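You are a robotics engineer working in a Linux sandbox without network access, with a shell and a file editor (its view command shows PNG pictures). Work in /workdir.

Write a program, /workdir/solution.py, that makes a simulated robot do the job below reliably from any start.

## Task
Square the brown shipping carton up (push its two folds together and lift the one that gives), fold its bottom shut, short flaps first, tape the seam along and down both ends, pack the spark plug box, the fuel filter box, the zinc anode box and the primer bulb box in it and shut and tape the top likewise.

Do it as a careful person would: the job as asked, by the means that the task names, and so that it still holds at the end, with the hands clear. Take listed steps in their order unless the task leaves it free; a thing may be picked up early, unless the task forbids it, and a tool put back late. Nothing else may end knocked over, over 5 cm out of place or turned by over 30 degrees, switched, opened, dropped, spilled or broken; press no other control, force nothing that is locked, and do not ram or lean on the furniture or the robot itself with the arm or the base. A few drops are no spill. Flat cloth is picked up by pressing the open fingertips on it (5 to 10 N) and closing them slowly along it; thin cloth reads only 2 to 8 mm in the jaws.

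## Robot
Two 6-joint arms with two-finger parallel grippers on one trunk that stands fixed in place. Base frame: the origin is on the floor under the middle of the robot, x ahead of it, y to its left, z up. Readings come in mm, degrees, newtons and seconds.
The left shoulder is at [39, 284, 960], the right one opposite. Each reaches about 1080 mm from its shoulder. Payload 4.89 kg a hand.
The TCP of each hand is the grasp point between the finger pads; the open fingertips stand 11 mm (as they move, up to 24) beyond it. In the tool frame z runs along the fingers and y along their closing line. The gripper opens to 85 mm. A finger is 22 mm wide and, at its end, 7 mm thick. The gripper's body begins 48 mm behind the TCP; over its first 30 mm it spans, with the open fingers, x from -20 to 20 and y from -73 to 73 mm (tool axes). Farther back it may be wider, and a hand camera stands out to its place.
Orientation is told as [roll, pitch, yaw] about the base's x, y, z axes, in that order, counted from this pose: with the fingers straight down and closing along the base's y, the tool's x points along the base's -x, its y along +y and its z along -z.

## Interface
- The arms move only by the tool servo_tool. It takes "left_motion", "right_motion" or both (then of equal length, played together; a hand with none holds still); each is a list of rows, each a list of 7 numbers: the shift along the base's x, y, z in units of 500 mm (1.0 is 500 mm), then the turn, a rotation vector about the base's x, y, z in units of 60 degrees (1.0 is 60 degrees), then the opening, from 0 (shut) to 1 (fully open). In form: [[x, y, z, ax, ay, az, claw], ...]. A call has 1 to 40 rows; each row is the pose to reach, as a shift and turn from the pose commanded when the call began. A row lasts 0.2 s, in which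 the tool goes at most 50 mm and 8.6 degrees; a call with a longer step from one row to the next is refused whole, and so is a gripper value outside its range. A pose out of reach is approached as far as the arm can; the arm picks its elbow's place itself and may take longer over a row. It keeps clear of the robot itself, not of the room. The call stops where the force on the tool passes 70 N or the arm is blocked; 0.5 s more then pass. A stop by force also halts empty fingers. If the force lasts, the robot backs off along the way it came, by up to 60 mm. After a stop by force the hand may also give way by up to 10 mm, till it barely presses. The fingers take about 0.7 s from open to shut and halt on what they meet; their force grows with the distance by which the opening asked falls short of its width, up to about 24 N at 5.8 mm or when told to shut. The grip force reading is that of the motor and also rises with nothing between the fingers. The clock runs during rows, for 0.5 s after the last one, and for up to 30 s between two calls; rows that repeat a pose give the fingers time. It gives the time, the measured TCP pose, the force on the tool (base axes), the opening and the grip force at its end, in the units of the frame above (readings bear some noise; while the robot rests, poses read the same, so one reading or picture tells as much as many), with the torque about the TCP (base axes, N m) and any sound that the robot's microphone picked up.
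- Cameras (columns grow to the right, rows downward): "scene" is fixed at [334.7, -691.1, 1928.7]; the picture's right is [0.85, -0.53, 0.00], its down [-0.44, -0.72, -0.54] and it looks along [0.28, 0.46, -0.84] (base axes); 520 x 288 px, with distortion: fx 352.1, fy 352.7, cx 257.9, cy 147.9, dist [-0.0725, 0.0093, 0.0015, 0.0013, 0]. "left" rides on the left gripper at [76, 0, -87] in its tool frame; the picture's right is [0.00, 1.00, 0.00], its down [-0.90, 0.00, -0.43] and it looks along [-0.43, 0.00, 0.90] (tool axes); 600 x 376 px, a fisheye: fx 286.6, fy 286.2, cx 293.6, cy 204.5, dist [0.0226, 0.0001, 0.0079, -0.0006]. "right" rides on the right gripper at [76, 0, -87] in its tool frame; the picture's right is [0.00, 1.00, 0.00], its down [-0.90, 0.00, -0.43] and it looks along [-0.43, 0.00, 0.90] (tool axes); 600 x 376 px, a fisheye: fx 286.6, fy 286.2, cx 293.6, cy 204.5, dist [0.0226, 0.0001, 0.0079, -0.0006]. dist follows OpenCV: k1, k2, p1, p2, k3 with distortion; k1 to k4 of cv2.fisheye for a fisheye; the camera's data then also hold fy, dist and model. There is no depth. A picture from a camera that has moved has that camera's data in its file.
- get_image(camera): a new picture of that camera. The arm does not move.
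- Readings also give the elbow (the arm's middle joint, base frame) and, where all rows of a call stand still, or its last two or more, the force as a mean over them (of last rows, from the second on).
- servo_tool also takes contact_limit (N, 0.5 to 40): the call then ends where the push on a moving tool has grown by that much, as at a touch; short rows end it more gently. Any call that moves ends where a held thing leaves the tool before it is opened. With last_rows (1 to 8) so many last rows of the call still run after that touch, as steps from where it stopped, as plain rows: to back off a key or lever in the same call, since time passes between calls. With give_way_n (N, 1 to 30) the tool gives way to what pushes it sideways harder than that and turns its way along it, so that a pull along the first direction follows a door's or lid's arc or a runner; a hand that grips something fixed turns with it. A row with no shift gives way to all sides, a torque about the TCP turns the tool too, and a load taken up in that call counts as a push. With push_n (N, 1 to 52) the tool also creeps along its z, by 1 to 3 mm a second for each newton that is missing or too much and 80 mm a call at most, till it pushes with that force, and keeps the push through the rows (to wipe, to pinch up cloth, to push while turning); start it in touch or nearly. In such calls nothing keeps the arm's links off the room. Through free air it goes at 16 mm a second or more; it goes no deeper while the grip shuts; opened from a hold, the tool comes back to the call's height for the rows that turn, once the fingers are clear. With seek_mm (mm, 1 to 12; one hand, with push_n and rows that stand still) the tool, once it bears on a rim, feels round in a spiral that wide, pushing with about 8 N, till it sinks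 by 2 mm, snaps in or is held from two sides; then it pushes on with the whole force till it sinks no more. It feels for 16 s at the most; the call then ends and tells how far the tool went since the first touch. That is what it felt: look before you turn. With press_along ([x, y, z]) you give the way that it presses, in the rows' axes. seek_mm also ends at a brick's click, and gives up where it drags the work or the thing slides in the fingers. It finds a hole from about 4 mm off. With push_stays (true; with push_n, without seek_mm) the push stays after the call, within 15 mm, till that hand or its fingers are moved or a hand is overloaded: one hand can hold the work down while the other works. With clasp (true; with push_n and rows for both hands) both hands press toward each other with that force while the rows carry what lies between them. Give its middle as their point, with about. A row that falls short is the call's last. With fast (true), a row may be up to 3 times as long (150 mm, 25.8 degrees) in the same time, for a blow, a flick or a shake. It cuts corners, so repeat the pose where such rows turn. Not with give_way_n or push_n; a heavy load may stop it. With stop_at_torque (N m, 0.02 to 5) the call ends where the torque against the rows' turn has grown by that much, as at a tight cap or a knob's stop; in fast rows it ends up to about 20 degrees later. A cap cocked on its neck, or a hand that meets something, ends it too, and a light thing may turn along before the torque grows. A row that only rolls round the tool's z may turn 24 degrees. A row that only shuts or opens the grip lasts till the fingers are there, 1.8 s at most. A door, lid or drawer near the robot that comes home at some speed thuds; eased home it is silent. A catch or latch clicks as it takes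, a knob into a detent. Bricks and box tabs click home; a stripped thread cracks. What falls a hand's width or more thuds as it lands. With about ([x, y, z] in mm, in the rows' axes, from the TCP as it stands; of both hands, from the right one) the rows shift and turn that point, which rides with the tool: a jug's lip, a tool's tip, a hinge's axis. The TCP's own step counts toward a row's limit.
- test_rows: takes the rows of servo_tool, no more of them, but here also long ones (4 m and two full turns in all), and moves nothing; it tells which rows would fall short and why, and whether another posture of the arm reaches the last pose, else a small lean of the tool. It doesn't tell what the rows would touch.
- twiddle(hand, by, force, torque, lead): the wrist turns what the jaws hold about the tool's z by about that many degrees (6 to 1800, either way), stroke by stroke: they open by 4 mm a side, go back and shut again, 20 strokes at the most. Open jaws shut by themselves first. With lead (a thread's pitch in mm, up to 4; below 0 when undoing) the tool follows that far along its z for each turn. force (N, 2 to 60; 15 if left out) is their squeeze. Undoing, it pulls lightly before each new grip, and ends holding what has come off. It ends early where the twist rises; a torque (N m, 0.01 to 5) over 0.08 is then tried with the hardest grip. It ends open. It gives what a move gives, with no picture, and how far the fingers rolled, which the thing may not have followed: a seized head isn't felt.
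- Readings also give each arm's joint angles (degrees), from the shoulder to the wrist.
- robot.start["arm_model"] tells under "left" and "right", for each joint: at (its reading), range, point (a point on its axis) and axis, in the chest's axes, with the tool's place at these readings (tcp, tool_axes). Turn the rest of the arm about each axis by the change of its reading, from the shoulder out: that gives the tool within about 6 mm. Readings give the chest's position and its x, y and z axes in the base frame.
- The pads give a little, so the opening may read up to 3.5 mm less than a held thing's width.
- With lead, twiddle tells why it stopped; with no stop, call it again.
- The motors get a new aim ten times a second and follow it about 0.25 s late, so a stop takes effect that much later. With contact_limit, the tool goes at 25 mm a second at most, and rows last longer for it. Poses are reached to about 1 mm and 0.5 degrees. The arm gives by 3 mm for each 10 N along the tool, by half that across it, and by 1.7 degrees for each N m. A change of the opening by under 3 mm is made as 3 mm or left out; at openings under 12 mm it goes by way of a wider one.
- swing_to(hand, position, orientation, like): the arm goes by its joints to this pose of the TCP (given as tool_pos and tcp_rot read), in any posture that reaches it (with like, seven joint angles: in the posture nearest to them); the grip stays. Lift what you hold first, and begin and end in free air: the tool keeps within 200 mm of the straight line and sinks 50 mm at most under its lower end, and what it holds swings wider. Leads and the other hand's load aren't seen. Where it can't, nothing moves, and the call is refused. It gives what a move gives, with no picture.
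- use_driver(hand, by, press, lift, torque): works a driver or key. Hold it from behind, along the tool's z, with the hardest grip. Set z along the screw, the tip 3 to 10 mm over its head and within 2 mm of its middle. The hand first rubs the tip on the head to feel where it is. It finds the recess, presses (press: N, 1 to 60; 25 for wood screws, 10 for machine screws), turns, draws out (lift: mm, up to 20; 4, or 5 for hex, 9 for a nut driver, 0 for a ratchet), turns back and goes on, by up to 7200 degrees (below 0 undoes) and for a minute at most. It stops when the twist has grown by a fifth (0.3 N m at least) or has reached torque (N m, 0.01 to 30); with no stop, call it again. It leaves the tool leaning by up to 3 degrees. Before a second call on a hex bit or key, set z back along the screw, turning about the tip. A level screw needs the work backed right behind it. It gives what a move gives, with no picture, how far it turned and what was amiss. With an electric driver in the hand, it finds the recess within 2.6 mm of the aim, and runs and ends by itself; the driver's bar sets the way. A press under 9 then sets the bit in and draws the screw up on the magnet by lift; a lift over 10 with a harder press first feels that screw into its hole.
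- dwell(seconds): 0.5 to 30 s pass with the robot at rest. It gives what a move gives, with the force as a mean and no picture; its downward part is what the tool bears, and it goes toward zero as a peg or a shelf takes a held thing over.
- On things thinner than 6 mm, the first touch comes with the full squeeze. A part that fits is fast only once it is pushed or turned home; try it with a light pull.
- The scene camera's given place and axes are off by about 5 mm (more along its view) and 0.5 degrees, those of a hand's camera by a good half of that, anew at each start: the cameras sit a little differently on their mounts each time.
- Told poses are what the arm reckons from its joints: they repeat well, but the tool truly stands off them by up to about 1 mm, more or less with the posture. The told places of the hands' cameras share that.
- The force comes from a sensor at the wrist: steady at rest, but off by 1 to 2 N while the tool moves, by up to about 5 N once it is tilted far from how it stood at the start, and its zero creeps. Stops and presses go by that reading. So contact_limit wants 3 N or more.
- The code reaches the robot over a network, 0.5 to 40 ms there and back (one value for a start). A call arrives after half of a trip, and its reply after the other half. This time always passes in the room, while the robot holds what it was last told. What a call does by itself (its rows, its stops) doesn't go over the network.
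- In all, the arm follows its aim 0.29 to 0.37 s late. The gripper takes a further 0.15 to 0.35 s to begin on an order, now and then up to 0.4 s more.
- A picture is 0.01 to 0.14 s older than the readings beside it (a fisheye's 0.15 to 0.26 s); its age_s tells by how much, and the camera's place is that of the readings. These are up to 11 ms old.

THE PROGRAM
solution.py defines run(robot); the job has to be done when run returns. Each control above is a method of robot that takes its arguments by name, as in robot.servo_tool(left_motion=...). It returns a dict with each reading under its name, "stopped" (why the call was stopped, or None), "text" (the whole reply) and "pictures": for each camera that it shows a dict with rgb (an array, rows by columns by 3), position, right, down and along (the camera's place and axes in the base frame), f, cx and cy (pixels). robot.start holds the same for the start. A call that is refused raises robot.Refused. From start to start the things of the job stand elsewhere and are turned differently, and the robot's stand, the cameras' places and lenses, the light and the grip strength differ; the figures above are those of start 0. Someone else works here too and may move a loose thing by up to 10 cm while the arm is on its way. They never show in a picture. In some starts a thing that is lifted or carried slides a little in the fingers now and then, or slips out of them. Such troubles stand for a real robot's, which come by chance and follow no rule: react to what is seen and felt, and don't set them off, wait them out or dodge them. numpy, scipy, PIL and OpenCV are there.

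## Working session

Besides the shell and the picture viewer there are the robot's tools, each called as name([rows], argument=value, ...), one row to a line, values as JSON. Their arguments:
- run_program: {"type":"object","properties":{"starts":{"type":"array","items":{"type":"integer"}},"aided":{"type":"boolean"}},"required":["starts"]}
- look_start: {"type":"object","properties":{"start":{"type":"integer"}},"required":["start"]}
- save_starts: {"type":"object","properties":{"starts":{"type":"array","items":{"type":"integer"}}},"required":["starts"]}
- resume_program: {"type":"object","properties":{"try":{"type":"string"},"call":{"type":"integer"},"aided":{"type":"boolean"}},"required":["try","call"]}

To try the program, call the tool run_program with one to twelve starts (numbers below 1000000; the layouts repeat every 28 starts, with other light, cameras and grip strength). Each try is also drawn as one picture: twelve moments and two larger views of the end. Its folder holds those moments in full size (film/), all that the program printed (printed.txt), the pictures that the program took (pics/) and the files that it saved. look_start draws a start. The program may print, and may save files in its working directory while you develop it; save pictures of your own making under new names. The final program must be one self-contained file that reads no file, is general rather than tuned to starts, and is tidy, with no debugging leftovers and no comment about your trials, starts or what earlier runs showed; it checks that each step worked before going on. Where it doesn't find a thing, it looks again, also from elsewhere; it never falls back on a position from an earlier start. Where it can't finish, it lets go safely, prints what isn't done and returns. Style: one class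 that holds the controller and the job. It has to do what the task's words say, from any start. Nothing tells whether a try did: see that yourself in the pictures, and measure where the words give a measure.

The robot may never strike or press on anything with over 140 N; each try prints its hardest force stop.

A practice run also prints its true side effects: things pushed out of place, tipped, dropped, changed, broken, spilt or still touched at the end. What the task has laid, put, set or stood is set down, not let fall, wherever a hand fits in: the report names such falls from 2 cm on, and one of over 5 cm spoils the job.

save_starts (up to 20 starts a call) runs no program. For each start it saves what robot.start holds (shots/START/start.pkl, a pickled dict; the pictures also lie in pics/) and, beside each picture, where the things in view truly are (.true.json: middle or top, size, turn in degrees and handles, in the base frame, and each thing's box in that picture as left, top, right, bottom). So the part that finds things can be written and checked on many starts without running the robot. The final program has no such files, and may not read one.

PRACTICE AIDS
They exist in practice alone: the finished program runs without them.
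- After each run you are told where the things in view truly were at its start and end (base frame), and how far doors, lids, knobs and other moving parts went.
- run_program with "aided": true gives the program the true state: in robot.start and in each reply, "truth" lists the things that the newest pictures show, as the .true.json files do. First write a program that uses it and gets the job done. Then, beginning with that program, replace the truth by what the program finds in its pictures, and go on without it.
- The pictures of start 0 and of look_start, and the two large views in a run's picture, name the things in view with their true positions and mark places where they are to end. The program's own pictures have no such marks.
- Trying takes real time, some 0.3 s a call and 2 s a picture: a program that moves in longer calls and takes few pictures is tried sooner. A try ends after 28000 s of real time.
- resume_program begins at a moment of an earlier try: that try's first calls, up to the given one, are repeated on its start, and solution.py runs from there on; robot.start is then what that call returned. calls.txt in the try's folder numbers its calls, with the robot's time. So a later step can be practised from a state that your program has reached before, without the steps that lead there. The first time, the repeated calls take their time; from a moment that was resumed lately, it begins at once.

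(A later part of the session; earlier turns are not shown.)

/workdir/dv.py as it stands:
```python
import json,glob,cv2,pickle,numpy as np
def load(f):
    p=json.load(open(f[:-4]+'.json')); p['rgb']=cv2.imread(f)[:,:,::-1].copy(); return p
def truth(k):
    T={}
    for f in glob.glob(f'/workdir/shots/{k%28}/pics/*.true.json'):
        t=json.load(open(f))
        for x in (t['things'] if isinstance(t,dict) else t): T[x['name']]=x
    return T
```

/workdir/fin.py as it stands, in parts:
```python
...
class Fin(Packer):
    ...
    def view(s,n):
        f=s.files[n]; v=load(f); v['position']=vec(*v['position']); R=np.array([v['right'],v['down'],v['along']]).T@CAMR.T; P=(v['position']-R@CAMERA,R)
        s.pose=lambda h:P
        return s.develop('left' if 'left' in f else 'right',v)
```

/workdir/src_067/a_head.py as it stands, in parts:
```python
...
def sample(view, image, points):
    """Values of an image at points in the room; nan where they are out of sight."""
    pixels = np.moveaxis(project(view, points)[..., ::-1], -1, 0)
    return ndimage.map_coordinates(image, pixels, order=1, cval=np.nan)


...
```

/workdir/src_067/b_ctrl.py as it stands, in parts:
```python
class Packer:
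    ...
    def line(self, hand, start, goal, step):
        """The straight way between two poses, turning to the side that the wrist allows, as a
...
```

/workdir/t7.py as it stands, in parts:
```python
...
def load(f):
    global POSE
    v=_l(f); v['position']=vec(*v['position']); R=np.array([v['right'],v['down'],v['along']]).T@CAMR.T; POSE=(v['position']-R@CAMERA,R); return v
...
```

```bash
cd /workdir && sed -n 1,200p src/d_job.py
```

```text
    # Making room

    def survey(self):
        self.travel(left=self.viewpoint(610, 130), right=self.viewpoint(610, -420))
        self.edge = self.find_table_edge(self.look("left"))
        self.gun = self.search("right", "tape gun", self.find_gun, vec(780, -420))
        self.flat = self.search("right", "flat carton", self.find_flat_carton, vec(780, -420))
        self.choose_spots()

    def choose_spots(self):
        """Where to square, pack and tape the carton: on the table, beside the tape gun and
        within reach of the hands."""
        beside_gun = (self.gun[0] + GUN_OUTLINE @ self.gun[1].T)[:, 1].max()
        self.flat_spot = (vec(max(735, self.edge + 115), max(beside_gun + 271, -200),
                              TABLE + FLAT[2] / 2), turn(UP, 90))
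        x, y = np.clip(self.edge + 84, 725, 805), max(beside_gun + 225, -150)
        reached = self.foot["left"][1] + 38 - np.sqrt(895 ** 2 - (x - self.foot["left"][0]) ** 2)
        self.spots = {SQUARE: vec(x, max(y, reached), TABLE), ASKEW: vec(x, max(y, -115), TABLE)}

    def in_the_way(self, patch):
        """Whether a patch of the table is needed for the carton and the hands that work it."""
        zones = [footprint((spot, turn(UP, azimuth)), vec(407, 337 if azimuth == SQUARE else 200))
                 for azimuth, spot in self.spots.items()]
        if self.carton is None:
            zones += [footprint(between(self.flat, self.flat_spot, share), FLAT + vec(40, 32, 0))
                      for share in np.linspace(0, 1, 6)]
            zones += [footprint(self.flat_spot, vec(370, 190), vec(185, 35)),
                      footprint(self.flat_spot, vec(280, 280), vec(140, 0))]
        return any(overlap(patch, zone) > 0 for zone in zones)

    def other_boxes(self, name):
        return [footprint(place, vec(*size)) for other, (place, size) in self.boxes.items()
                if other != name]

    def free_spot(self, name):
        """The nearest place on the bare table where a box is out of the way and easy to take."""
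        (middle, _), size = self.boxes[name]
        spots = plan_grid(np.arange(self.edge + 55, 930, 15), np.arange(60, 455, 15), middle[2])
        places = [(spot, turn(UP, angle)) for spot in spots.reshape(-1, 3) for angle in (0, 90)
                  if self.distance("left", spot) < REACH - 20]
        for gap in (40, 25):
            for place in sorted(places, key=lambda p: np.linalg.norm(p[0] - middle)):
                room = footprint(place, vec(*size) + 2 * gap)
                if not (self.in_the_way(footprint(place, vec(*size) + 20))
                        or any(overlap(room, other) for other in self.other_boxes(name))):
                    return place
        raise RuntimeError(f"there is no room for the {name}")

    def find_boxes(self):
        for name in BOXES:
            if name not in self.packed:
                self.boxes[name] = self.search("left", name, lambda v, n=name: self.find_box(v, n),
                                               vec(780, 130))

    def clear_table(self):
        """Moves the boxes that are in the carton's way, or that couldn't be taken later."""
        self.travel(right=self.parked("right"))
        for _ in range(14):
            self.find_boxes()
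            misplaced = [name for name, (place, size) in self.boxes.items()
                         if self.in_the_way(footprint(place, vec(*size))) or not self.grasp(name)]
            if not misplaced:
                return
            name = min(misplaced, key=lambda n: self.distance("left", self.boxes[n][0][0])
                       + (0 if self.grasp(n) else 500))
            if self.pick_box(name):
                self.put_box(name, self.free_spot(name))
        raise RuntimeError("the boxes stay in the way")

    def drag(self, start, goal, contacts, force):
        """Presses shut fingers on a thing, at spots given in its own axes, and slides it."""
        ways = {}
        for hand, contact in contacts.items():
            tips = [outside(between(start, goal, share), (contact, np.eye(3)))[0]
                    for share in np.linspace(0, 1, 7)]
            axes = self.reaching(hand, max(tips, key=lambda tip, h=hand: self.distance(h, tip)))
            ways[hand] = [by_tip(tip + 7 * np.hypot(*axes[:2, 2]) * UP, axes, 0) for tip in tips]
        self.travel(**{hand: shifted(way[0], 60 * UP) for hand, way in ways.items()})
        free = {hand: self.force(hand) for hand in ways}
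        if self.move(limit=4, **{hand: shifted(way[0], 4 * UP) for hand, way in ways.items()}):
            raise RuntimeError("something is under the fingers")
        self.press(force, free)
        self.move(step=10, **{hand: [shifted(pose, self.aim[hand][0] - way[0][0]) for pose in way]
                              for hand, way in ways.items()})
        self.move(**{hand: shifted(self.aim[hand], 60 * UP) for hand in ways})

    # Boxes

    def grasp(self, name):
        """A pose that takes a box across its width with room for the fingers, if there is one."""
        (middle, axes), size = self.boxes[name]
        poses = []
        for ahead, side in itertools.product((12, 0), (1, -1)):
            tip = at_height(middle + side * ahead * axes[:, 0], TABLE + max(7, size[2] - 26))
            pose = by_tip(tip, tool(-UP, side * axes[:, 0]), size[1] / 85)
            fingers = footprint(pose, vec(28, size[1] + 44))
            if (self.distance("left", tip) < REACH + 15 and abs(self.wrist_roll("left", pose)) < 165
                    and not any(overlap(fingers, other) for other in self.other_boxes(name))):
                poses.append((*pose[:2], (size[1] + 16) / 85))
        return poses[0] if poses else None

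    def pick_box(self, name):
        """Lifts a box. Where it can't be taken, draws it toward free room and returns False."""
        for _ in range(4):
            place, size = self.boxes[name]
            pose = self.grasp(name)
            if not pose:
                way = self.free_spot(name)[0] - place[0]
                goal = place[0] + unit(way) * min(np.linalg.norm(way), 160), place[1]
                self.drag(place, goal, {"left": size[2] / 2 * UP}, 5)
                return False
            over = (at_height(pose[0], TABLE + 140), *pose[1:])
            if self.missed("left", over) < 15 and angle_between(over[1], self.aim["left"][1]) < 15:
                break
            self.travel(left=over)
            seen = self.find_box(self.look("left"), name)
            if seen is None:
                return False
            self.boxes[name] = seen
        else:
            return False
        self.move(left=(at_height(pose[0], TABLE + size[2] + 45), *pose[1:]))
        if self.move(left=pose, step=4, limit=4):
            self.nudge("left", 4 * UP)
            if self.aim["left"][0][2] - 20 > TABLE + size[2] - 8:
                self.nudge("left", 60 * UP)
                return False
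        self.grip("left", 0)
        if abs(self.width("left") - size[1] + 1) > 5:
            self.grip("left", pose[2])
            self.nudge("left", 60 * UP)
            return False
        middle = within(self.pose("left"), place)[0] * (1, 0, 1)
        self.held["left"], self.lifted = (middle, np.diag([1, -1, -1])), name
        self.nudge("left", 105 * UP, step=20)
        return True

    def put_box(self, name, place):
        ways = [self.holding("left", (place[0], turn(UP, angle) @ place[1])) for angle in (0, 180)]
        pose = min(ways, key=lambda way: abs(self.wrist_roll("left", way)))
        self.move(left=[shifted(pose, 105 * UP), shifted(pose, 65 * UP)], step=30)
        self.set_down("left", 75, (self.boxes[name][1][1] + 16) / 85)
        self.nudge("left", 60 * UP)

    def set_down(self, hand, depth, opening):
        if not self.lower(depth, hand):
            raise RuntimeError("there is nothing to set the load on")
        del self.held[hand]
        self.grip(hand, opening)

    def pack(self, name):
        """Puts a box into the carton, unless it has slipped out of the hand and fallen in."""
        self.locate_carton()
        if self.lifted != name or not self.end_holding(self.look("right"), name):
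            if self.is_off_spot(SQUARE):
                self.clear_table()
                self.carry(SQUARE, UPRIGHT)
            self.travel(right=self.parked("right"))
            for _ in range(6):
                if self.pick_box(name):
                    break
                self.find_boxes()
            else:
                raise RuntimeError(f"the {name} can't be taken")
            self.stack_box(name, (1, -1, -1, 1)[len(self.packed)])
            self.locate_carton()
        side = self.end_holding(self.look("right"), name)
        if not side:
            raise RuntimeError(f"the {name} doesn't show in the carton")
        self.packed[name] = side, self.boxes.pop(name)[1][2]

    def stack_box(self, name, side):
        """Sets the box in one end of the carton, the hand's camera toward the middle. It comes
        from high up, as it may have slid in the fingers and hang lower."""
        size = self.boxes[name][1]
        below = 7 + sum(high for at, high in self.packed.values() if at == side)
        place = outside(self.carton, (vec(50 * side, 0, below + size[2] / 2 - LID),
                                      turn(UP, 90 + 90 * side)))
        pose = self.holding("left", place)
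        above = at_height(pose[0], 885), *pose[1:]
        entry = at_height(above[0] + self.carton[1][:, 0] * 45 * (side < 0), 970), *pose[1:]
        self.travel(left=entry)
        if self.move(left=[above, shifted(pose, 12 * UP)], limit=4):
            if below + size[2] + self.missed("left", pose) > 2 * LID - 7:
                raise RuntimeError(f"the {name} meets something on its way in")
            self.nudge("left", 4 * UP)
        opening = (size[1] + 9) / 85
        self.set_down("left", below + 17, opening)
        self.move(left=[(*above[:2], opening), (*entry[:2], opening)], step=30)
        self.move(left=shifted(self.aim["left"], vec(-60, 80, CLEAR - 970)))

    # Squaring and carrying the carton

    def lay_ready(self):
        """Slides the flat carton to its spot."""
        for _ in range(8):
            self.travel(left=self.parked("left"))
            self.flat = self.search("right", "flat carton", self.find_flat_carton, self.flat[0])
            angle = angle_between(self.flat[1], self.flat_spot[1])
```

```bash
cd /workdir && sed -n 1,70p src/a_head.py; sed -n 170,196p src/b_ctrl.py; cat runs/069_start7021/printed.txt; ls runs/069_start7021 runs/069_start7021/pics | head -60
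```

```text
"""Squares up a flat carton, tapes its bottom, packs four boxes and tapes its top.

Millimetres, degrees and newtons, in the base frame. A pose is (point, axes, opening), a
place is (middle, axes). The carton's first axis runs along its seam toward the left hand.
"""
import itertools
import re

import cv2
import numpy as np
from scipy import ndimage
from scipy.spatial.transform import Rotation

HANDS = {"left": 1, "right": -1}
UP = np.array([0.0, 0.0, 1.0])
TABLE = 740.0
CLEAR = 1040.0                      # a hand at this height passes over everything
REACH = 890.0                       # of an upright hand, from the foot of its arm
WRIST, WRIST_ASIDE = 242.0, 133.0   # wrist behind the TCP, and beside the arm's plane
ARM, WRIST_LINK = 817.0, 100.0      # upper arm plus forearm, and from there to the wrist
CAMERA = np.array([76.0, 0.0, -87.0])
FINGER_EDGES = [((9.5, 44, 9), (9.5, 48.5, 9), (0.7, 0, 0.7)),
                ((7.5, 42.5, 9), (-10.5, 42.5, 9), (0, -1, 0)),
                ((-12.5, 42.5, 6), (-12.5, 42.5, -14), (0, -1, 0))]

# The carton on its way: its outer size, and where the middle of that lies from the middle of
# its walls. The hinges of the walls are 220 by 150 apart, and the flaps are 75 long.
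FLAT = (362.0, 249.0, 10.0)
LYING = (218.0, 251.0, 153.0), (0.0, 0.0, 0.0)
STANDING = (224.0, 154.0, 251.0), (0.0, 0.0, 0.0)
BOTTOM_UP = (224.0, 154.0, 178.0), (0.0, 0.0, -36.5)
ON_ITS_SIDE = (224.0, 178.0, 156.0), (0.0, 36.5, 0.0)
UPRIGHT = (224.0, 154.0, 178.0), (0.0, 0.0, 36.5)
SHUT = (224.0, 154.0, 105.0), (0.0, 0.0, 0.0)
FOLDED = {STANDING: BOTTOM_UP, UPRIGHT: SHUT}
HINGE, LID = 51.0, 52.5             # the long flaps' hinges and shut faces, over that middle
SQUARE, ASKEW = 91.0, 135.0         # the seam's headings for rolling over and for taping
BOXES = {"spark plug box": ("yellow", (92.0, 50.0, 28.0)),
         "fuel filter box": ("blue", (80.0, 42.0, 40.0)),
         "zinc anode box": ("green", (75.0, 48.0, 30.0)),
         "primer bulb box": ("red", (90.0, 45.0, 42.0))}

# The tape gun lying on its side: x toward the roller, z up, origin in its middle.
GUN_HEIGHT = 29.0
ROLL = np.array([36.0, 9.0, 27.0])
ROLLER = np.array([141.0, -50.0, 0.0])
HANDLE, HANDLE_SIZE = np.array([-83.5, -18.0, 0.0]), (139.0, 22.0, 34.0)
GUN_GRIP = np.array([-55.0, -18.0, 0.0])
SLANTS = (-60, -30, 0, 20)          # of the gun, backward from upright, on its way over the carton
ROLLING_FORCE = 7.0
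GUN_OUTLINE = np.array([(-153, -30, 0), (-153, -6, 0), (10, 62, 0), (62, 62, 0), (153, -5, 0),
                        (153, -62, 0)])
# The gun on its plate, overturned and on its edge: its roll and pitch, the height of its middle,
# a spot where its red meets the tape, and the arc of the roll's hub that shows.
GUN_RESTS = (((0, 0), GUN_HEIGHT, ROLL, range(0, 360, 10)),
             ((180, -4), 27.0, (36, 33, -27), range(35, 146, 4)),
             ((90, -6.4), 49.0, (-22, 0, 0), ()))

FLOOR_COLOUR = (1.023, 1.003, 0.973)
# Hue, its tolerance, and the chroma at which a colour begins to count and counts fully.
COLOURS = {"brown": (64, 10, 0.08, 0.32), "orange": (66, 10, 0.55, 0.8),
           "yellow": (83, 7, 0.15, 0.7), "red": (31, 12, 0.2, 0.8),
           "green": (170, 18, 0.08, 0.38), "blue": (240, 15, 0.12, 0.55)}


def vec(*values):
    return np.array(values, float)


def unit(v):
                for hand, goal in goals.items() if not self.is_at(hand, goal)}
        self.move(rest=1, **ways)

    def is_at(self, hand, pose):
        return (self.missed(hand, pose) < 10 and angle_between(self.pose(hand)[1], pose[1]) < 3
                and self.aim[hand][2] == pose[2])

    def holding(self, hand, place):
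        """The pose that brings the hand's load to a place."""
        axes = place[1] @ self.held[hand][1].T
        return place[0] - axes @ self.held[hand][0], axes, 0

    def reaching(self, hand, point):
        """The axes of a hand that leans toward its arm as far as it must to get to a point."""
        slope = np.clip((self.distance(hand, point) - REACH + 20) / WRIST, 0.1, 0.62)
        home = heading(self.foot[hand] - point)
        return tool(leaning(level(home), np.degrees(np.arcsin(slope))),
                    level(home - 90 * HANDS[hand]))

    @staticmethod
    def viewpoint(x, y):
        """The pose with the camera high above that spot, looking down and ahead."""
        axes = tool(leaning(level(180), 8), level(180))
        return vec(x, y, 1260) - axes @ CAMERA, axes, 1

    def parked(self, hand):
        return self.viewpoint(540, 400 * HANDS[hand])
Trouble while trying to make room for the carton: there is no room for the primer bulb box
Trouble while trying to make room for the carton: there is no room for the primer bulb box
Trouble while trying to make room for the carton: there is no room for the primer bulb box
Trouble while trying to make room for the carton: there is no room for the primer bulb box
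Not done: make room for the carton, square the carton up, stand the carton bottom up, turn the carton for taping, shut and tape the bottom, turn the carton back, lay the carton on its side, stand the carton upright, pack the spark plug box, pack the fuel filter box, pack the zinc anode box, pack the primer bulb box, turn the packed carton, shut and tape the top, clear the hands
runs/069_start7021:
calls.txt
film
film.png
pics
printed.txt
solution.py

runs/069_start7021/pics:
000_left.json
000_left.png
000_right.json
000_right.png
000_scene.json
000_scene.png
002_left.json
002_left.png
003_right.json
003_right.png
005_left.json
005_left.png
008_left.json
008_left.png
017_left.json
017_left.png
020_left.json
020_left.png
034_left.json
034_left.png
048_left.json
048_left.png
051_left.json
051_left.png
065_left.json
065_left.png
075_left.json
075_left.png
084_left.json
084_left.png
094_left.json
094_left.png
```

View /workdir/runs/069_start7021/film.png

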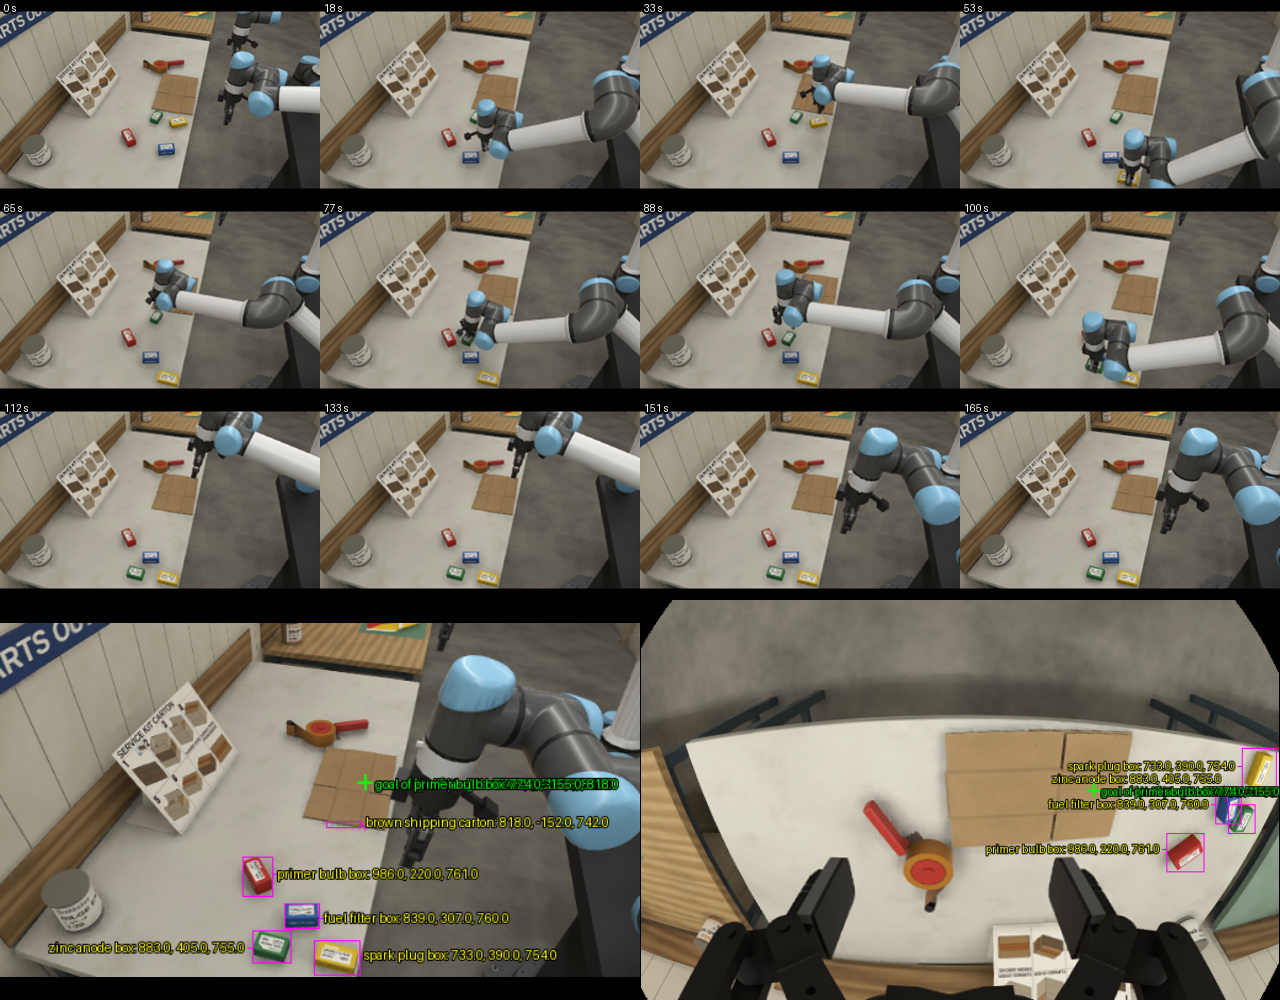

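```bash
cd /workdir && cat fin.py; python -c "
import pickle
L=pickle.load(open('layouts.pkl','rb'))
print(type(L), len(L)); k=list(L)[0] if isinstance(L,dict) else 0
print(L[21])
"; sed -n 670,729p src/d_job.py; cat src/e_run.py
```

```text
"""offline views of final-build runs: F=Fin('052_start297'); v=F.view(130)"""
from off import *
from dv import load
CAMR=np.array([[0,1,0],[-.9026,0,-.4304],[-.4304,0,.9026]]).T
class Fin(Packer):
    def __init__(s,run):
        s.files={int(f.split('/')[-1][:3]):f for f in sorted(glob.glob(f'/workdir/runs/{run}/pics/*.png')) if '000_' not in f}
        s.foot={h:vec(60,420*k,960) for h,k in HANDS.items()}; s.white={}; s.camera_error={}; s.bias=np.zeros(3); s.gun=None
        for h in HANDS:
            v=s.view(min(n for n,f in s.files.items() if h in f))
            if h=='left': s.edge=s.find_table_edge(v)
        s.gun=s.find_gun(v); s.choose_spots()
    def view(s,n):
        f=s.files[n]; v=load(f); v['position']=vec(*v['position']); R=np.array([v['right'],v['down'],v['along']]).T@CAMR.T; P=(v['position']-R@CAMERA,R)
        s.pose=lambda h:P
        return s.develop('left' if 'left' in f else 'right',v)
<class 'dict'> 28
{'edge': np.float64(674.0), 'gun': (array([ 957.97906534, -481.58681113,  769.        ]), array([[ 0.88652481, -0.46268105,  0.        ],
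       [ 0.46268105,  0.88652481,  0.        ],
       [ 0.        ,  0.        ,  1.        ]])), 'flat': (array([ 818.91404976, -230.52831149,  745.        ]), array([[-0.06270367, -0.99803219,  0.        ],
       [ 0.99803219, -0.06270367,  0.        ],
       [ 0.        ,  0.        ,  1.        ]])), 'leaf': array([1343.,  -89.,  -92.])}
        self.pick_gun()
        self.tape()
        self.put_gun_back()
        if not self.is_sealed():
            raise RuntimeError("the tape doesn't run all the way")

    # The job

    def let_go(self, hand):
        """Sets down what the hand holds, and takes it out of the way."""
        if hand not in self.held:
            self.grip(hand, max(self.aim[hand][2], 0.2))
        self.nudge(hand, -25 * self.aim[hand][1][:, 2], step=10, rest=3)
        if self.width(hand) < 10:
            self.held.pop(hand, None)
        if hand in self.held and hand == "right":
            self.put_gun_back()
        elif hand in self.held:
            place = self.free_spot(self.lifted)
            self.travel(left=shifted(self.holding(hand, place), 140 * UP))
            self.put_box(self.lifted, place)
        self.travel(**{hand: self.parked(hand)})

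    def steps(self):
        return [("find the things", self.survey),
                ("make room for the carton", self.clear_table),
                ("square the carton up", self.square_up),
                ("stand the carton bottom up", lambda: self.carry(SQUARE, STANDING)),
                ("turn the carton for taping", lambda: self.carry(ASKEW, STANDING)),
                ("shut and tape the bottom", self.seal),
                ("turn the carton back", lambda: self.carry(SQUARE, BOTTOM_UP)),
                ("lay the carton on its side", lambda: self.carry(SQUARE, ON_ITS_SIDE)),
                ("stand the carton upright", lambda: self.carry(SQUARE, UPRIGHT)),
                *[(f"pack the {name}", lambda name=name: self.pack(name)) for name in BOXES],
                ("turn the packed carton", lambda: self.carry(ASKEW, UPRIGHT)),
                ("shut and tape the top", self.seal),
                ("clear the hands", lambda: self.travel(**{h: self.parked(h) for h in HANDS}))]

    @staticmethod
    def attempt(name, step):
        try:
            step()
        except Exception as trouble:
            print(f"Trouble while trying to {name}: {trouble}")
            return False
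        return True

    def work(self):
        """Takes the steps in order. After trouble it frees the hands and begins the step anew."""
        steps = self.steps()
        for done, (name, step) in enumerate(steps):
            for _ in range(4):
                if self.attempt(name, step):
                    break
                for hand in ("right", "left"):
                    self.attempt(f"free the {hand} hand", lambda h=hand: self.let_go(h))
            else:
                print("Not done:", ", ".join(name for name, _ in steps[done:]))
                return
        print("The carton is packed and taped.")


def run(robot):
    Packer(robot).work()
```

```bash
cd /workdir && cat off.py; sed -n 70,175p src/a_head.py; sed -n 1,60p src/b_ctrl.py; ls shots | head -50; python - <<'E'
import json,glob
f=sorted(glob.glob('shots/*/pics/000_scene.true.json'))
print(len(f)); print(open(f[0]).read()[:2500])
E
```

```text
"""offline helper: from off import *; s,v,T=view('032',80)"""
import glob,pickle,numpy as np
exec(''.join(open(f).read() for f in sorted(glob.glob('/workdir/src/*.py'))))
np.set_printoptions(precision=1,suppress=True,linewidth=200)
CAL={}
def view(run,n):
    v,pose,held,carton,shape,gun,edge,white,aside,T=pickle.load(open(glob.glob(f'/workdir/runs/{run}*/v{n:03d}.pkl')[0],'rb'))[:10]
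    s=Packer.__new__(Packer); s.pose=lambda h:pose; s.held,s.carton,s.shape,s.gun,s.edge,s.white,s.camera_error=held,carton,shape,gun,edge,white,{h:e for h,e in aside.items() if np.ndim(e)}; s.camera_error.update(CAL); s.bias=np.zeros(3)
    hand='left' if np.any([abs(0)]) else None
    line=[l for l in open(glob.glob(f'/workdir/runs/{run}*/log.txt')[0]) if l.startswith(f'{n} PIC')][0]
    return s,s.develop('left' if "'left'" in line else 'right',v),T
def draw(v,model,place,k=2,img=None):
    im=cv2.resize((v['rgb'] if img is None else np.dstack([img*255]*3).astype(np.uint8))[:,:,::-1],None,fx=k,fy=k,interpolation=cv2.INTER_CUBIC)
    for m,p,n in model((v['position']-place[0])@place[1]):
        for q in project(v,place[0]+p@place[1].T): cv2.circle(im,(int((q[0]+.5)*k),int((q[1]+.5)*k)),1,(0,255,0),-1)
    return im
def unit(v):
    return v / np.linalg.norm(v, axis=-1, keepdims=True)


def cos(angle):
    return np.cos(np.radians(angle))


def sin(angle):
    return np.sin(np.radians(angle))


def turn(axis, angle):
    return Rotation.from_rotvec(np.multiply.outer(angle, axis), degrees=True).as_matrix()


def level(azimuth):
    return vec(cos(azimuth), sin(azimuth), 0)


def heading(v):
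    return np.degrees(np.arctan2(v[1], v[0]))


def wrap(angle, period=360):
    return (angle + period / 2) % period - period / 2


def at_height(point, z):
    return vec(point[0], point[1], z)


def tool(z, x):
    """Tool axes with the fingers along z and the camera on the side of x."""
    z = unit(z)
    x = unit(x - z * (x @ z))
    return np.column_stack([x, np.cross(z, x), z])


def leaning(toward, angle):
    """Direction of the fingers of a hand that leans that way from upright."""
    return -UP * cos(angle) - toward * sin(angle)


def by_tip(tip, axes, opening):
    """The pose that puts the middle of the fingertips at tip."""
    beyond = 0.86 * np.sqrt(57 ** 2 - (42.5 * opening - 4.5) ** 2) - 25.5
    return tip - axes[:, 2] * beyond, axes, opening


def shifted(pose, by):
    return (pose[0] + by, *pose[1:])


def on_flap(angle, radius, off):
    """How far inward and how high a spot is that lies off the outside of a bent flap."""
    return radius * sin(angle) - off * cos(angle), radius * cos(angle) + off * sin(angle)


def footprint(place, size, offset=(0, 0)):
    corners = vec((1, 1), (-1, 1), (-1, -1), (1, -1)) * size[:2] / 2 + offset[:2]
    return place[0][:2] + corners @ place[1][:2, :2].T


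def hull(*polygons):
    return cv2.convexHull(np.vstack(polygons).astype(np.float32))[:, 0]


def overlap(one, other):
    return cv2.intersectConvexConvex(hull(one), hull(other))[0]


def angle_between(one, other):
    return np.degrees(Rotation.from_matrix(one @ other.T).magnitude())


def within(frame, place):
    """A place as seen from a pose or from another place."""
    return (place[0] - frame[0]) @ frame[1], frame[1].T @ place[1]


def outside(frame, place):
    """The inverse of within."""
    return frame[0] + frame[1] @ place[0], frame[1] @ place[1]


def between(one, other, share):
    """A place on the table that far on the way from one to the other."""
    angle = wrap(heading(other[1][:, 0]) - heading(one[1][:, 0]))
    return one[0] + (other[0] - one[0]) * share, turn(UP, angle * share) @ one[1]


def project(view, points):
    """Pixels of points in a fisheye picture."""
    local = (points - view["position"]) @ np.array([view["right"], view["down"], view["along"]]).T
    radius = np.hypot(local[..., 0], local[..., 1]) + 1e-9
    angle = np.arctan2(radius, local[..., 2])
    bent = angle * np.polyval([*view["dist"][::-1], 1], angle ** 2)
    return (local[..., :2] * (bent / radius)[..., None] * (view["f"], view["fy"])
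            + (view["cx"], view["cy"]))


def sample(view, image, points):
    """Values of an image at points in the room; nan where they are out of sight."""
    pixels = np.moveaxis(project(view, points)[..., ::-1], -1, 0)
    return ndimage.map_coordinates(image, pixels, order=1, cval=np.nan)


class Packer:
    """Moves the two arms, reads the hands' cameras and does the job."""

    def __init__(self, robot):
        self.robot = robot
        self.now = dict(robot.start)
        self.aim = {hand: (*self.pose(hand), 1.0) for hand in HANDS}
        chest, arms = vec(*self.now["chest position"]), self.now["arm_model"]
        self.foot = {hand: chest + arms[hand]["point"][0] for hand in HANDS}
        self.held = {}                  # for each hand, the place of its load in the tool's axes
        self.heard = []                 # sounds of the tape
        self.views, self.white, self.camera_error = {}, {}, {}
        self.edge = None                # the x of the table's near edge
        self.flat = self.flat_spot = None       # where the flat carton is, and where it is squared
        self.carton = self.shape = None         # the opened carton
        self.spots = None               # its work spots, by the heading of its seam
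        self.bent = 0                   # how far its far flap has been bent so far
        self.bias = np.zeros(3)         # how far off its true place it appears
        self.boxes = {}                 # place and size of each box on the table
        self.packed = {}                # end of the carton and height of each box in it
        self.lifted = None              # the box that was lifted last
        self.gun = None
        self.gun_home = None            # set while the gun is away from its place
        self.unloaded = None            # force readings with the gun in free air, for the SLANTS
        self.path_error = None          # how far off the card is from where the roller expects it

    # Moving

    def note(self, reply):
        self.now.update(reply)
        self.heard += re.findall(r"\b(?:rip|snap)\b", reply["text"])
        return reply

    def pose(self, hand):
        turned = Rotation.from_euler("xyz", self.now[hand + "_tcp_rot"], degrees=True)
        return vec(*self.now[hand + "_tool_pos"]), turned.as_matrix() * (-1, 1, -1)

    def force(self, hand):
        return vec(*self.now[hand + "_ft_force"])

    def width(self, hand):
        return self.now[hand + "_grip_width"]

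    def distance(self, hand, point):
        return np.linalg.norm((point - self.foot[hand])[:2])

    def wrist(self, hand, pose):
        """The wrist's place from the foot of the arm, and the normal of the arm's plane."""
        wrist = pose[0] - WRIST * pose[1][:, 2] - self.foot[hand]
        aside = np.degrees(np.arcsin(min(WRIST_ASIDE / np.linalg.norm(wrist[:2]), 1)))
        return wrist, level(heading(wrist) + 90 + HANDS[hand] * aside)

    def wrist_roll(self, hand, pose):
        """The angle of the arm's last joint at a pose; it can't pass half a turn."""
        return heading(self.wrist(hand, pose)[1] @ pose[1][:, 1::-1])

    def out_of_reach(self, hand, pose):
        wrist, normal = self.wrist(hand, pose)
0
1
10
100
101
102
103
104
105
106
107
108
109
11
110
111
112
113
114
115
116
117
118
119
12
120
121
122
123
124
125
126
127
128
129
13
130
131
132
133
134
135
136
137
138
139
14
15
16
17
68
{"time_s": 0.0, "things": [{"name": "brown shipping carton", "centre": [753.0, -225.0, 742.0], "size": [220.0, 101.0, 4.0], "yaw": -95.0, "tilt": 0, "foot_top_z": [740.0, 743.0]}, {"name": "spark plug box", "centre": [715.0, 136.0, 754.0], "size": [92.0, 50.0, 28.0], "yaw": -68.0, "tilt": 0, "foot_top_z": [740.0, 768.0], "box": [221, 106, 246, 128]}, {"name": "brown shipping carton inside", "top": [709.0, -221.0, 818.0], "size": [208.0, 138.0], "yaw": -95.0}, {"name": "fuel filter box", "centre": [819.0, 188.0, 760.0], "size": [80.0, 42.0, 40.0], "yaw": -132.0, "tilt": 0, "foot_top_z": [740.0, 780.0], "box": [241, 88, 254, 109]}, {"name": "zinc anode box", "centre": [762.0, -1.0, 755.0], "size": [75.0, 48.0, 30.0], "yaw": -135.0, "tilt": 0, "foot_top_z": [740.0, 770.0], "box": [253, 124, 267, 143]}, {"name": "primer bulb box", "centre": [901.0, 9.0, 761.0], "size":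 [90.0, 45.0, 42.0], "yaw": -19.0, "tilt": 0, "foot_top_z": [740.0, 782.0], "box": [274, 109, 299, 127]}, {"name": "brown shipping carton back bottom flap", "centre": [651.0, -366.0, 751.0], "handles": [[618.0, -399.0, 751.0]], "moves": "turns", "axis": [-0.09, -1.0, 0.0], "pivot": [689.0, -369.0, 751.0], "now": 0.0, "shut_open": [90.0, 0.0], "box": [264, 192, 313, 253]}, {"name": "brown shipping carton front bottom flap", "centre": [665.0, -217.0, 742.0], "handles": [[638.0, -178.0, 742.0]], "moves": "turns", "axis": [0.09, 1.0, 0.0], "pivot": [703.0, -220.0, 742.0], "now": 0.0, "shut_open": [90.0, 0.0], "box": [263, 191, 282, 217]}, {"name": "brown shipping carton back wall", "centre": [740.0, -374.0, 751.0], "moves": "turns", "axis": [-1.0, 0.09, 0.0], "pivot": [730.0, -483.0, 749.0], "now": 178.0, "shut_open": [90.0, 0.0], "box": [282, 180, 339, 244]}, {"name": "brown shipping carton left bottom flap", "centre": [672.0, -182.0, 748.0], "handles": [[640.0, -203.0, 749.0]], "moves": "turns", "axis": [-0.09, -1.0, 0.03], "pivot": [710.0, -185.0, 748.0], "now": 0.0, "shut_open": [90.0, 0.0], "box": [263, 165, 283, 199]}, {"name": "brown shipping carton left wall", "centre": [756.0, -190.0, 748.0], "moves": "turns", "axis": [-1.0, 0.09, 0.0], "pivot": [750.0, -264.0, 749.0], "now": 2.0, "shut_open": [90.0, 0.0], "box": [267, 151, 305, 191]}, {"name": "brown shipping carton back top flap", "centre": [828.0, -382.0, 751.0], "handles": [[858.0, -385.0, 751.0]], "moves": "turns", "axis": [0.09, 1.0, 0.0], "pivot": [790.0, -379.0, 751.0], "now": 0.0, "shut_open": [90.0, 0.0], "box": [306, 173, 356, 230
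```

```bash
cd /workdir && python - <<'E'
import json,glob,pickle,numpy as np
L=pickle.load(open('layouts.pkl','rb'))
skip=('brown shipping','spark plug box','fuel filter box','zinc anode box','primer bulb box')
for k in range(28):
    T={}
    for st in (k,k+112):
        for f in glob.glob(f'shots/{st}/pics/*.true.json'):
            for t in json.load(open(f))['things']: T.setdefault(t['name'],t)
    bx=[(round(T[n]['centre'][0]),round(T[n]['centre'][1]),round(T[n]['yaw'])) for n in skip[1:] if n in T]
    oth=[(n[:14],[round(x) for x in t.get('centre',t.get('top'))[:2]]) for n,t in T.items() if not n.startswith(skip)]
    print(k,int(L[k]['edge']),bx,oth)
E
```

```text
0 580 [(715, 136, -68), (819, 188, -132), (762, -1, -135), (901, 9, -19)] [('red tape gun', [852, -609])]
1 578 [(656, 81, -169), (654, 192, 12), (763, 149, -86), (893, 122, -168)] [('red tape gun', [835, -455])]
2 628 [(799, 163, -113), (762, 292, -69), (849, 45, -157), (923, 169, 35)] [('red tape gun', [841, -593])]
3 628 [(802, 250, 41), (865, 143, -90), (754, 2, -111), (992, -19, 0)] []
4 624 [(681, 80, -11), (839, 106, -75), (753, -25, 159), (925, -24, 5)] []
5 576 [(660, -69, -69), (757, 162, 151), (759, -4, 25), (887, 115, 133)] []
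6 672 [(729, -10, 92), (957, 154, -145), (850, 15, -95), (984, -2, -79)] []
7 578 [(712, 152, -5), (946, 28, -82), (862, 147, -146), (820, -14, -118)] [('red tape gun', [794, -606])]
8 580 [(647, -5, 112), (660, 210, 116), (790, -8, 70), (923, 48, 93)] [('red tape gun', [810, -563])]
9 726 [(797, -5, -101), (828, 83, -179), (914, 2, -65), (1014, 162, 103)] [('red tape gun', [1009, -564])]
10 580 [(669, 348, 60), (749, 105, -161), (732, 202, 119), (904, 153, -60)] []
11 626 [(794, 121, 87), (978, 171, -100), (868, 328, -104), (730, 368, -177)] [('red tape gun', [844, -456])]
12 630 [(721, 14, 172), (833, 143, -58), (829, 1, -101), (995, 79, 158)] []
13 576 [(702, -21, -59), (831, 96, -54), (950, 32, 73), (654, 147, 57)] [('red tape gun', [842, -683])]
14 630 [(707, -7, 90), (879, 154, 121), (739, 198, -43), (869, 12, 12)] []
15 626 [(670, 137, -101), (805, 282, 24), (763, 166, 162), (932, 124, -7)] [('red tape gun', [844, -506])]
16 578 [(850, 27, -81), (938, 127, 119), (718, 159, 52), (684, -7, 56)] []
17 630 [(705, 222, 43), (877, 264, 112), (843, 94, 9), (976, 29, -114)] []
18 678 [(713, -44, -87), (826, 312, 26), (817, 152, 30), (869, 35, -142)] []
19 576 [(713, 103, -32), (685, 259, 172), (789, 223, 17), (861, 38, -10)] [('red tape gun', [760, -583])]
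20 580 [(653, 298, 78), (782, 233, -82), (946, 152, -36), (643, 135, 31)] [('red tape gun', [794, -456])]
21 674 [(758, 38, 30), (778, 239, -159), (887, 34, -101), (986, 220, 133)] []
22 626 [(802, 308, 88), (708, 361, -26), (765, 120, -111), (974, 269, -61)] [('red tape gun', [839, -502])]
23 580 [(674, 195, -94), (755, 340, 177), (748, 106, -94), (891, 60, 13)] [('red tape gun', [801, -428])]
24 626 [(786, 12, 100), (775, 220, 107), (884, 6, 157), (822, 114, 26)] []
25 574 [(660, 153, -46), (775, 189, -118), (912, 170, 11), (813, 44, -135)] [('red tape gun', [788, -511])]
26 576 [(671, 159, -105), (839, 160, -105), (722, 6, 132), (963, 30, 67)] [('red tape gun', [884, -637])]
27 626 [(697, 230, -149), (719, 121, 162), (997, 259, 134), (841, 196, 23)] [('red tape gun', [922, -457])]
```

```bash
cd /workdir && cat > t39.py <<'E'
from fin import *
import os
seen={}
for d in sorted(glob.glob('runs/06[789]_start*')+glob.glob('runs/062_start*')+glob.glob('runs/059_start*')+glob.glob('runs/052_start*')):
    seen.setdefault(int(d.split('start')[1])%28,os.path.basename(d))
ims=[]
for k in sorted(seen):
    F=Fin(seen[k]); v=F.view(min(n for n,f in F.files.items() if 'left' in f))
    g=np.stack(np.meshgrid(np.arange(1300,500,-4.),np.arange(800,-100,-4.),[740.],indexing='ij'),-1)[:,:,0]
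    im=np.dstack([np.nan_to_num(sample(v,v['rgb'][:,:,c].astype(float),g)) for c in (2,1,0)]).astype(np.uint8).copy()
    P=lambda x,y:(int((800-y)/4),int((1300-x)/4))
    cv2.line(im,P(1300,455),P(500,455),(0,255,0),1); cv2.line(im,P(1300,555),P(500,555),(0,0,255),1); cv2.line(im,P(990,800),P(990,-100),(0,255,0),1)
    cv2.putText(im,str(k),(3,15),0,.5,(255,255,255),1); ims.append(im)
while len(ims)%7: ims.append(ims[0]*0)
cv2.imwrite('o.png',np.vstack([np.hstack(ims[i:i+7]) for i in range(0,len(ims),7)]))
print(sorted(seen))
E
python t39.py 2>&1 | tail -3
```

```text
[0, 1, 2, 3, 4, 5, 6, 7, 8, 9, 10, 11, 12, 13, 14, 15, 16, 17, 18, 19, 20, 21, 22, 23, 24, 25, 26, 27]
```

View /workdir/o.png

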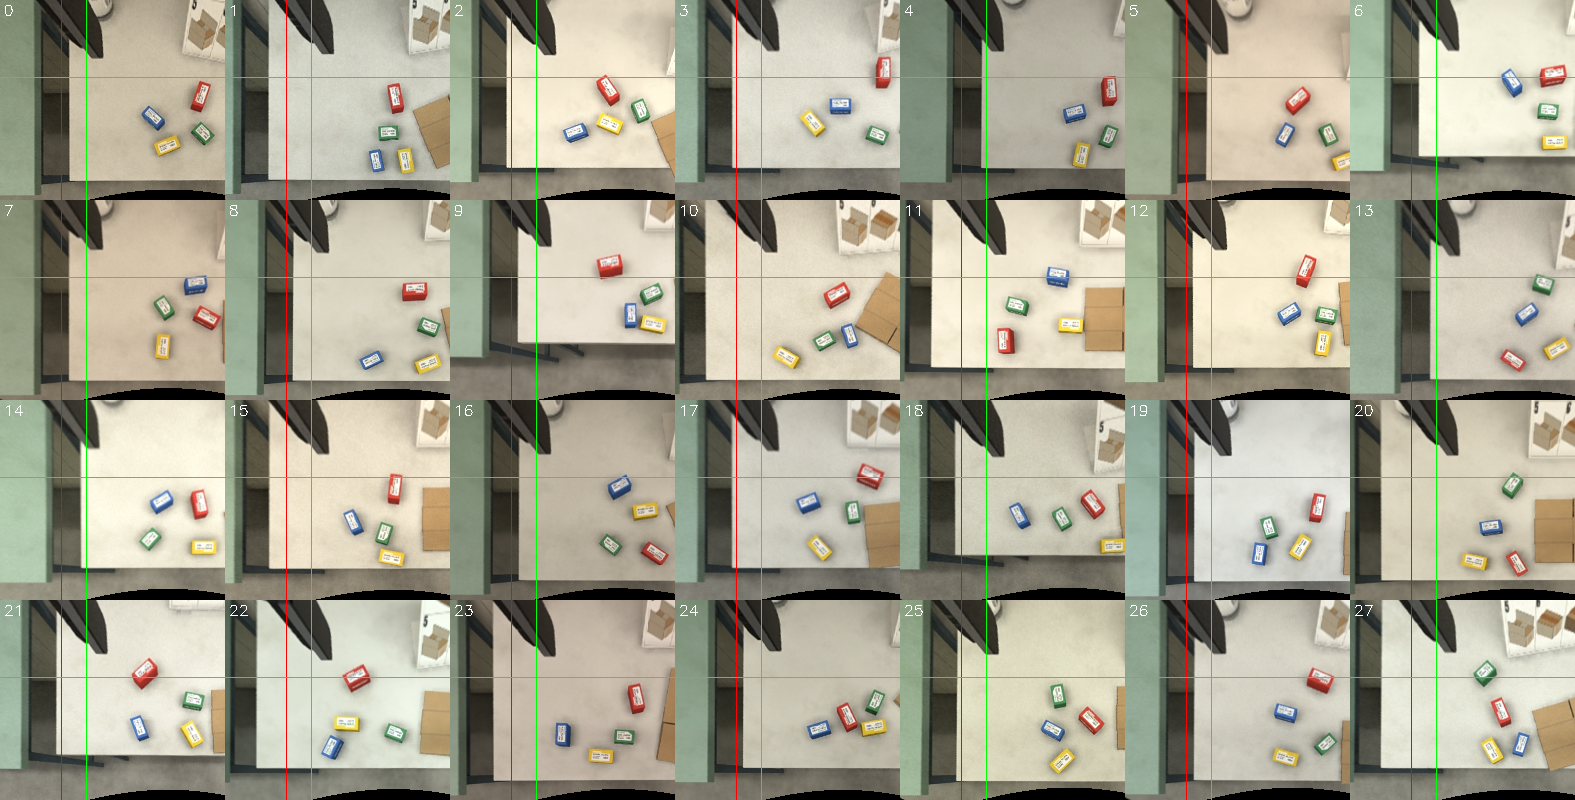

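```bash
cd /workdir && grep -n "def find_table_edge" -A16 src/c_see.py; grep -n "def search" -A22 src/c_see.py; grep -n "def find_box" -A22 src/c_see.py; grep -n "def plan_grid" -A5 src/*.py; grep -n "def develop" -A22 src/c_see.py; grep -n "self.edge" src/*.py
```

```text
41:    def find_table_edge(view):
42-        xs = np.arange(480.0, 800.0, 2)
43-        light = sample(view, view["light"], plan_grid(xs, np.arange(-700, 400, 5), TABLE))
44-        rise = np.nanmean(np.clip(light[6:] - light[:-6], -0.3, 0.3), 1)
45-        return xs[3 + np.nanargmax(rise)]
46-
47-    def patches(self, view, mask, z, size, count=1, skip_gun=True):
48-        """The spots over the table around which there is most of a mask."""
49-        spots = plan_grid(np.arange(self.edge - 20, self.edge + 500, 4), np.arange(-880, 540, 4), z)
50-        cover = np.nan_to_num(sample(view, mask, spots))
51-        if skip_gun:
52-            local = (spots - self.gun[0]) @ self.gun[1]
53-            cover[(np.abs(local[..., 0]) < 175) & (np.abs(local[..., 1]) < 80)] = 0
54-        cover = ndimage.gaussian_filter(cover, size / 12)
55-        for _ in range(count):
56-            best = np.unravel_index(cover.argmax(), cover.shape)
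57-            if cover[best] > 0.08:
162:    def search(self, hand, name, finder, near):
163-        """Looks at a spot and around it from one viewpoint after another, until the finder
164-        makes out the thing."""
165-        for offset in ((-170, 0), (-70, 130), (-70, -130), (-270, 0), (0, 0)):
166-            way = near[:2] + offset - self.foot[hand][:2]
167-            pose = self.viewpoint(*self.foot[hand][:2] + unit(way) * min(np.linalg.norm(way), 700))
168-            self.travel(**{hand: pose})
169-            found = finder(self.look(hand))
170-            if found is not None:
171-                return found
172-        raise RuntimeError(f"the {name} is not to be seen")
144:    def find_box(self, view, name):
145-        """Place and size of a box, whichever face it lies on; its first axis is the longer."""
146-        colour, (long, wide, high) = BOXES[name]
147-        fits = []
148-        for spot in self.patches(view, tint(view, colour), TABLE + high / 2, 70, 3):
149-            if np.linalg.norm(spot - self.gun[0]) < 200:
150-                continue
151-            mask, spot = self.whole_box(view, colour, spot)
152-            for size, odds in (((long, wide, high), 0.15), ((long, high, wide), 0),
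153-                               ((wide, high, long), 0)):
154-                place, found = align_any_way(view, cuboid(mask, size),
155-                                             at_height(spot, TABLE + size[2] / 2), 8, 180)
156-                fits.append((found + odds, place, size))
157-                if found + odds > 1:
158-                    return place, size
159-        found, place, size = max(fits, key=lambda fit: fit[0], default=(0, None, None))
160-        return (place, size) if found > 0.75 else None
161-
162-    def search(self, hand, name, finder, near):
163-        """Looks at a spot and around it from one viewpoint after another, until the finder
164-        makes out the thing."""
165-        for offset in ((-170, 0), (-70, 130), (-70, -130), (-270, 0), (0, 0)):
166-            way = near[:2] + offset - self.foot[hand][:2]
src/a_head.py:178:def plan_grid(xs, ys, z):
src/a_head.py-179-    return np.stack(np.broadcast_arrays(xs[:, None], ys[None, :], z), -1).astype(float)
src/a_head.py-180-
src/a_head.py-181-
src/a_head.py-182-def tint(view, colour):
src/a_head.py-183-    """How much each pixel is of this colour, from 0 to 1."""
12:    def develop(self, hand, view):
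13-        """Adds the hue and chroma of the pixels, the floor serving as a grey card; pale yellow
14-        with its red burnt out counts as brown. Corrects the camera's place by where the open
15-        fingers appear."""
16-        raw = view["rgb"].astype(np.float32)
17-        if hand not in self.white:
18-            floor = view["position"] * (0, 1, 0) + plan_grid(np.r_[300:520:8], np.r_[-300:300:8], 0)
19-            grey = vec(*[np.nanmedian(sample(view, raw[..., c], floor)) for c in range(3)])
20-            self.white[hand] = grey / FLOOR_COLOUR
21-        rgb = raw / self.white[hand]
22-        rgb = cv2.GaussianBlur(np.where(raw > 250, rgb.max(2, keepdims=True), rgb), (0, 0), 0.6)
23-        rgb /= np.percentile(rgb.mean(2), 85)
24-        red, green, blue = np.moveaxis(np.log(rgb + 0.04), 2, 0)
25-        burnt = (raw[..., 0] > 250) & (green - blue < 0.45)
26-        red = np.where(burnt, np.maximum(red, green + 0.64 * (green - blue)), red)
27-        warm, yellow = red - green, (red + green) / 2 - blue
28-        view["light"] = rgb.max(2)
29-        view["hue"] = np.degrees(np.arctan2(yellow, warm))
30-        view["chroma"] = np.hypot(warm, yellow) * np.clip(view["light"] / 0.09 - 1, 0, 1)
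31-        point, axes = self.pose(hand)
32-        if hand not in self.camera_error:
33-            dark = np.clip((0.6 - view["light"]) / 0.3, 0, 1)
34-            fingers, _ = align(view, mirrored(dark, FINGER_EDGES, (1, -1, 1)), (point, axes), 4,
src/b_ctrl.py:15:        self.edge = None                # the x of the table's near edge
src/c_see.py:49:        spots = plan_grid(np.arange(self.edge - 20, self.edge + 500, 4), np.arange(-880, 540, 4), z)
src/d_job.py:6:        self.edge = self.find_table_edge(self.look("left"))
src/d_job.py:15:        self.flat_spot = (vec(max(735, self.edge + 115), max(beside_gun + 271, -200),
src/d_job.py:17:        x, y = np.clip(self.edge + 84, 725, 805), max(beside_gun + 225, -150)
src/d_job.py:39:        spots = plan_grid(np.arange(self.edge + 55, 930, 15), np.arange(60, 455, 15), middle[2])
src/d_job.py:443:        pivot = vec(min(self.edge + 180, 850), -520, 950)
src/d_job.py:549:                vec(self.edge + 200, -540, middle[2]),
```

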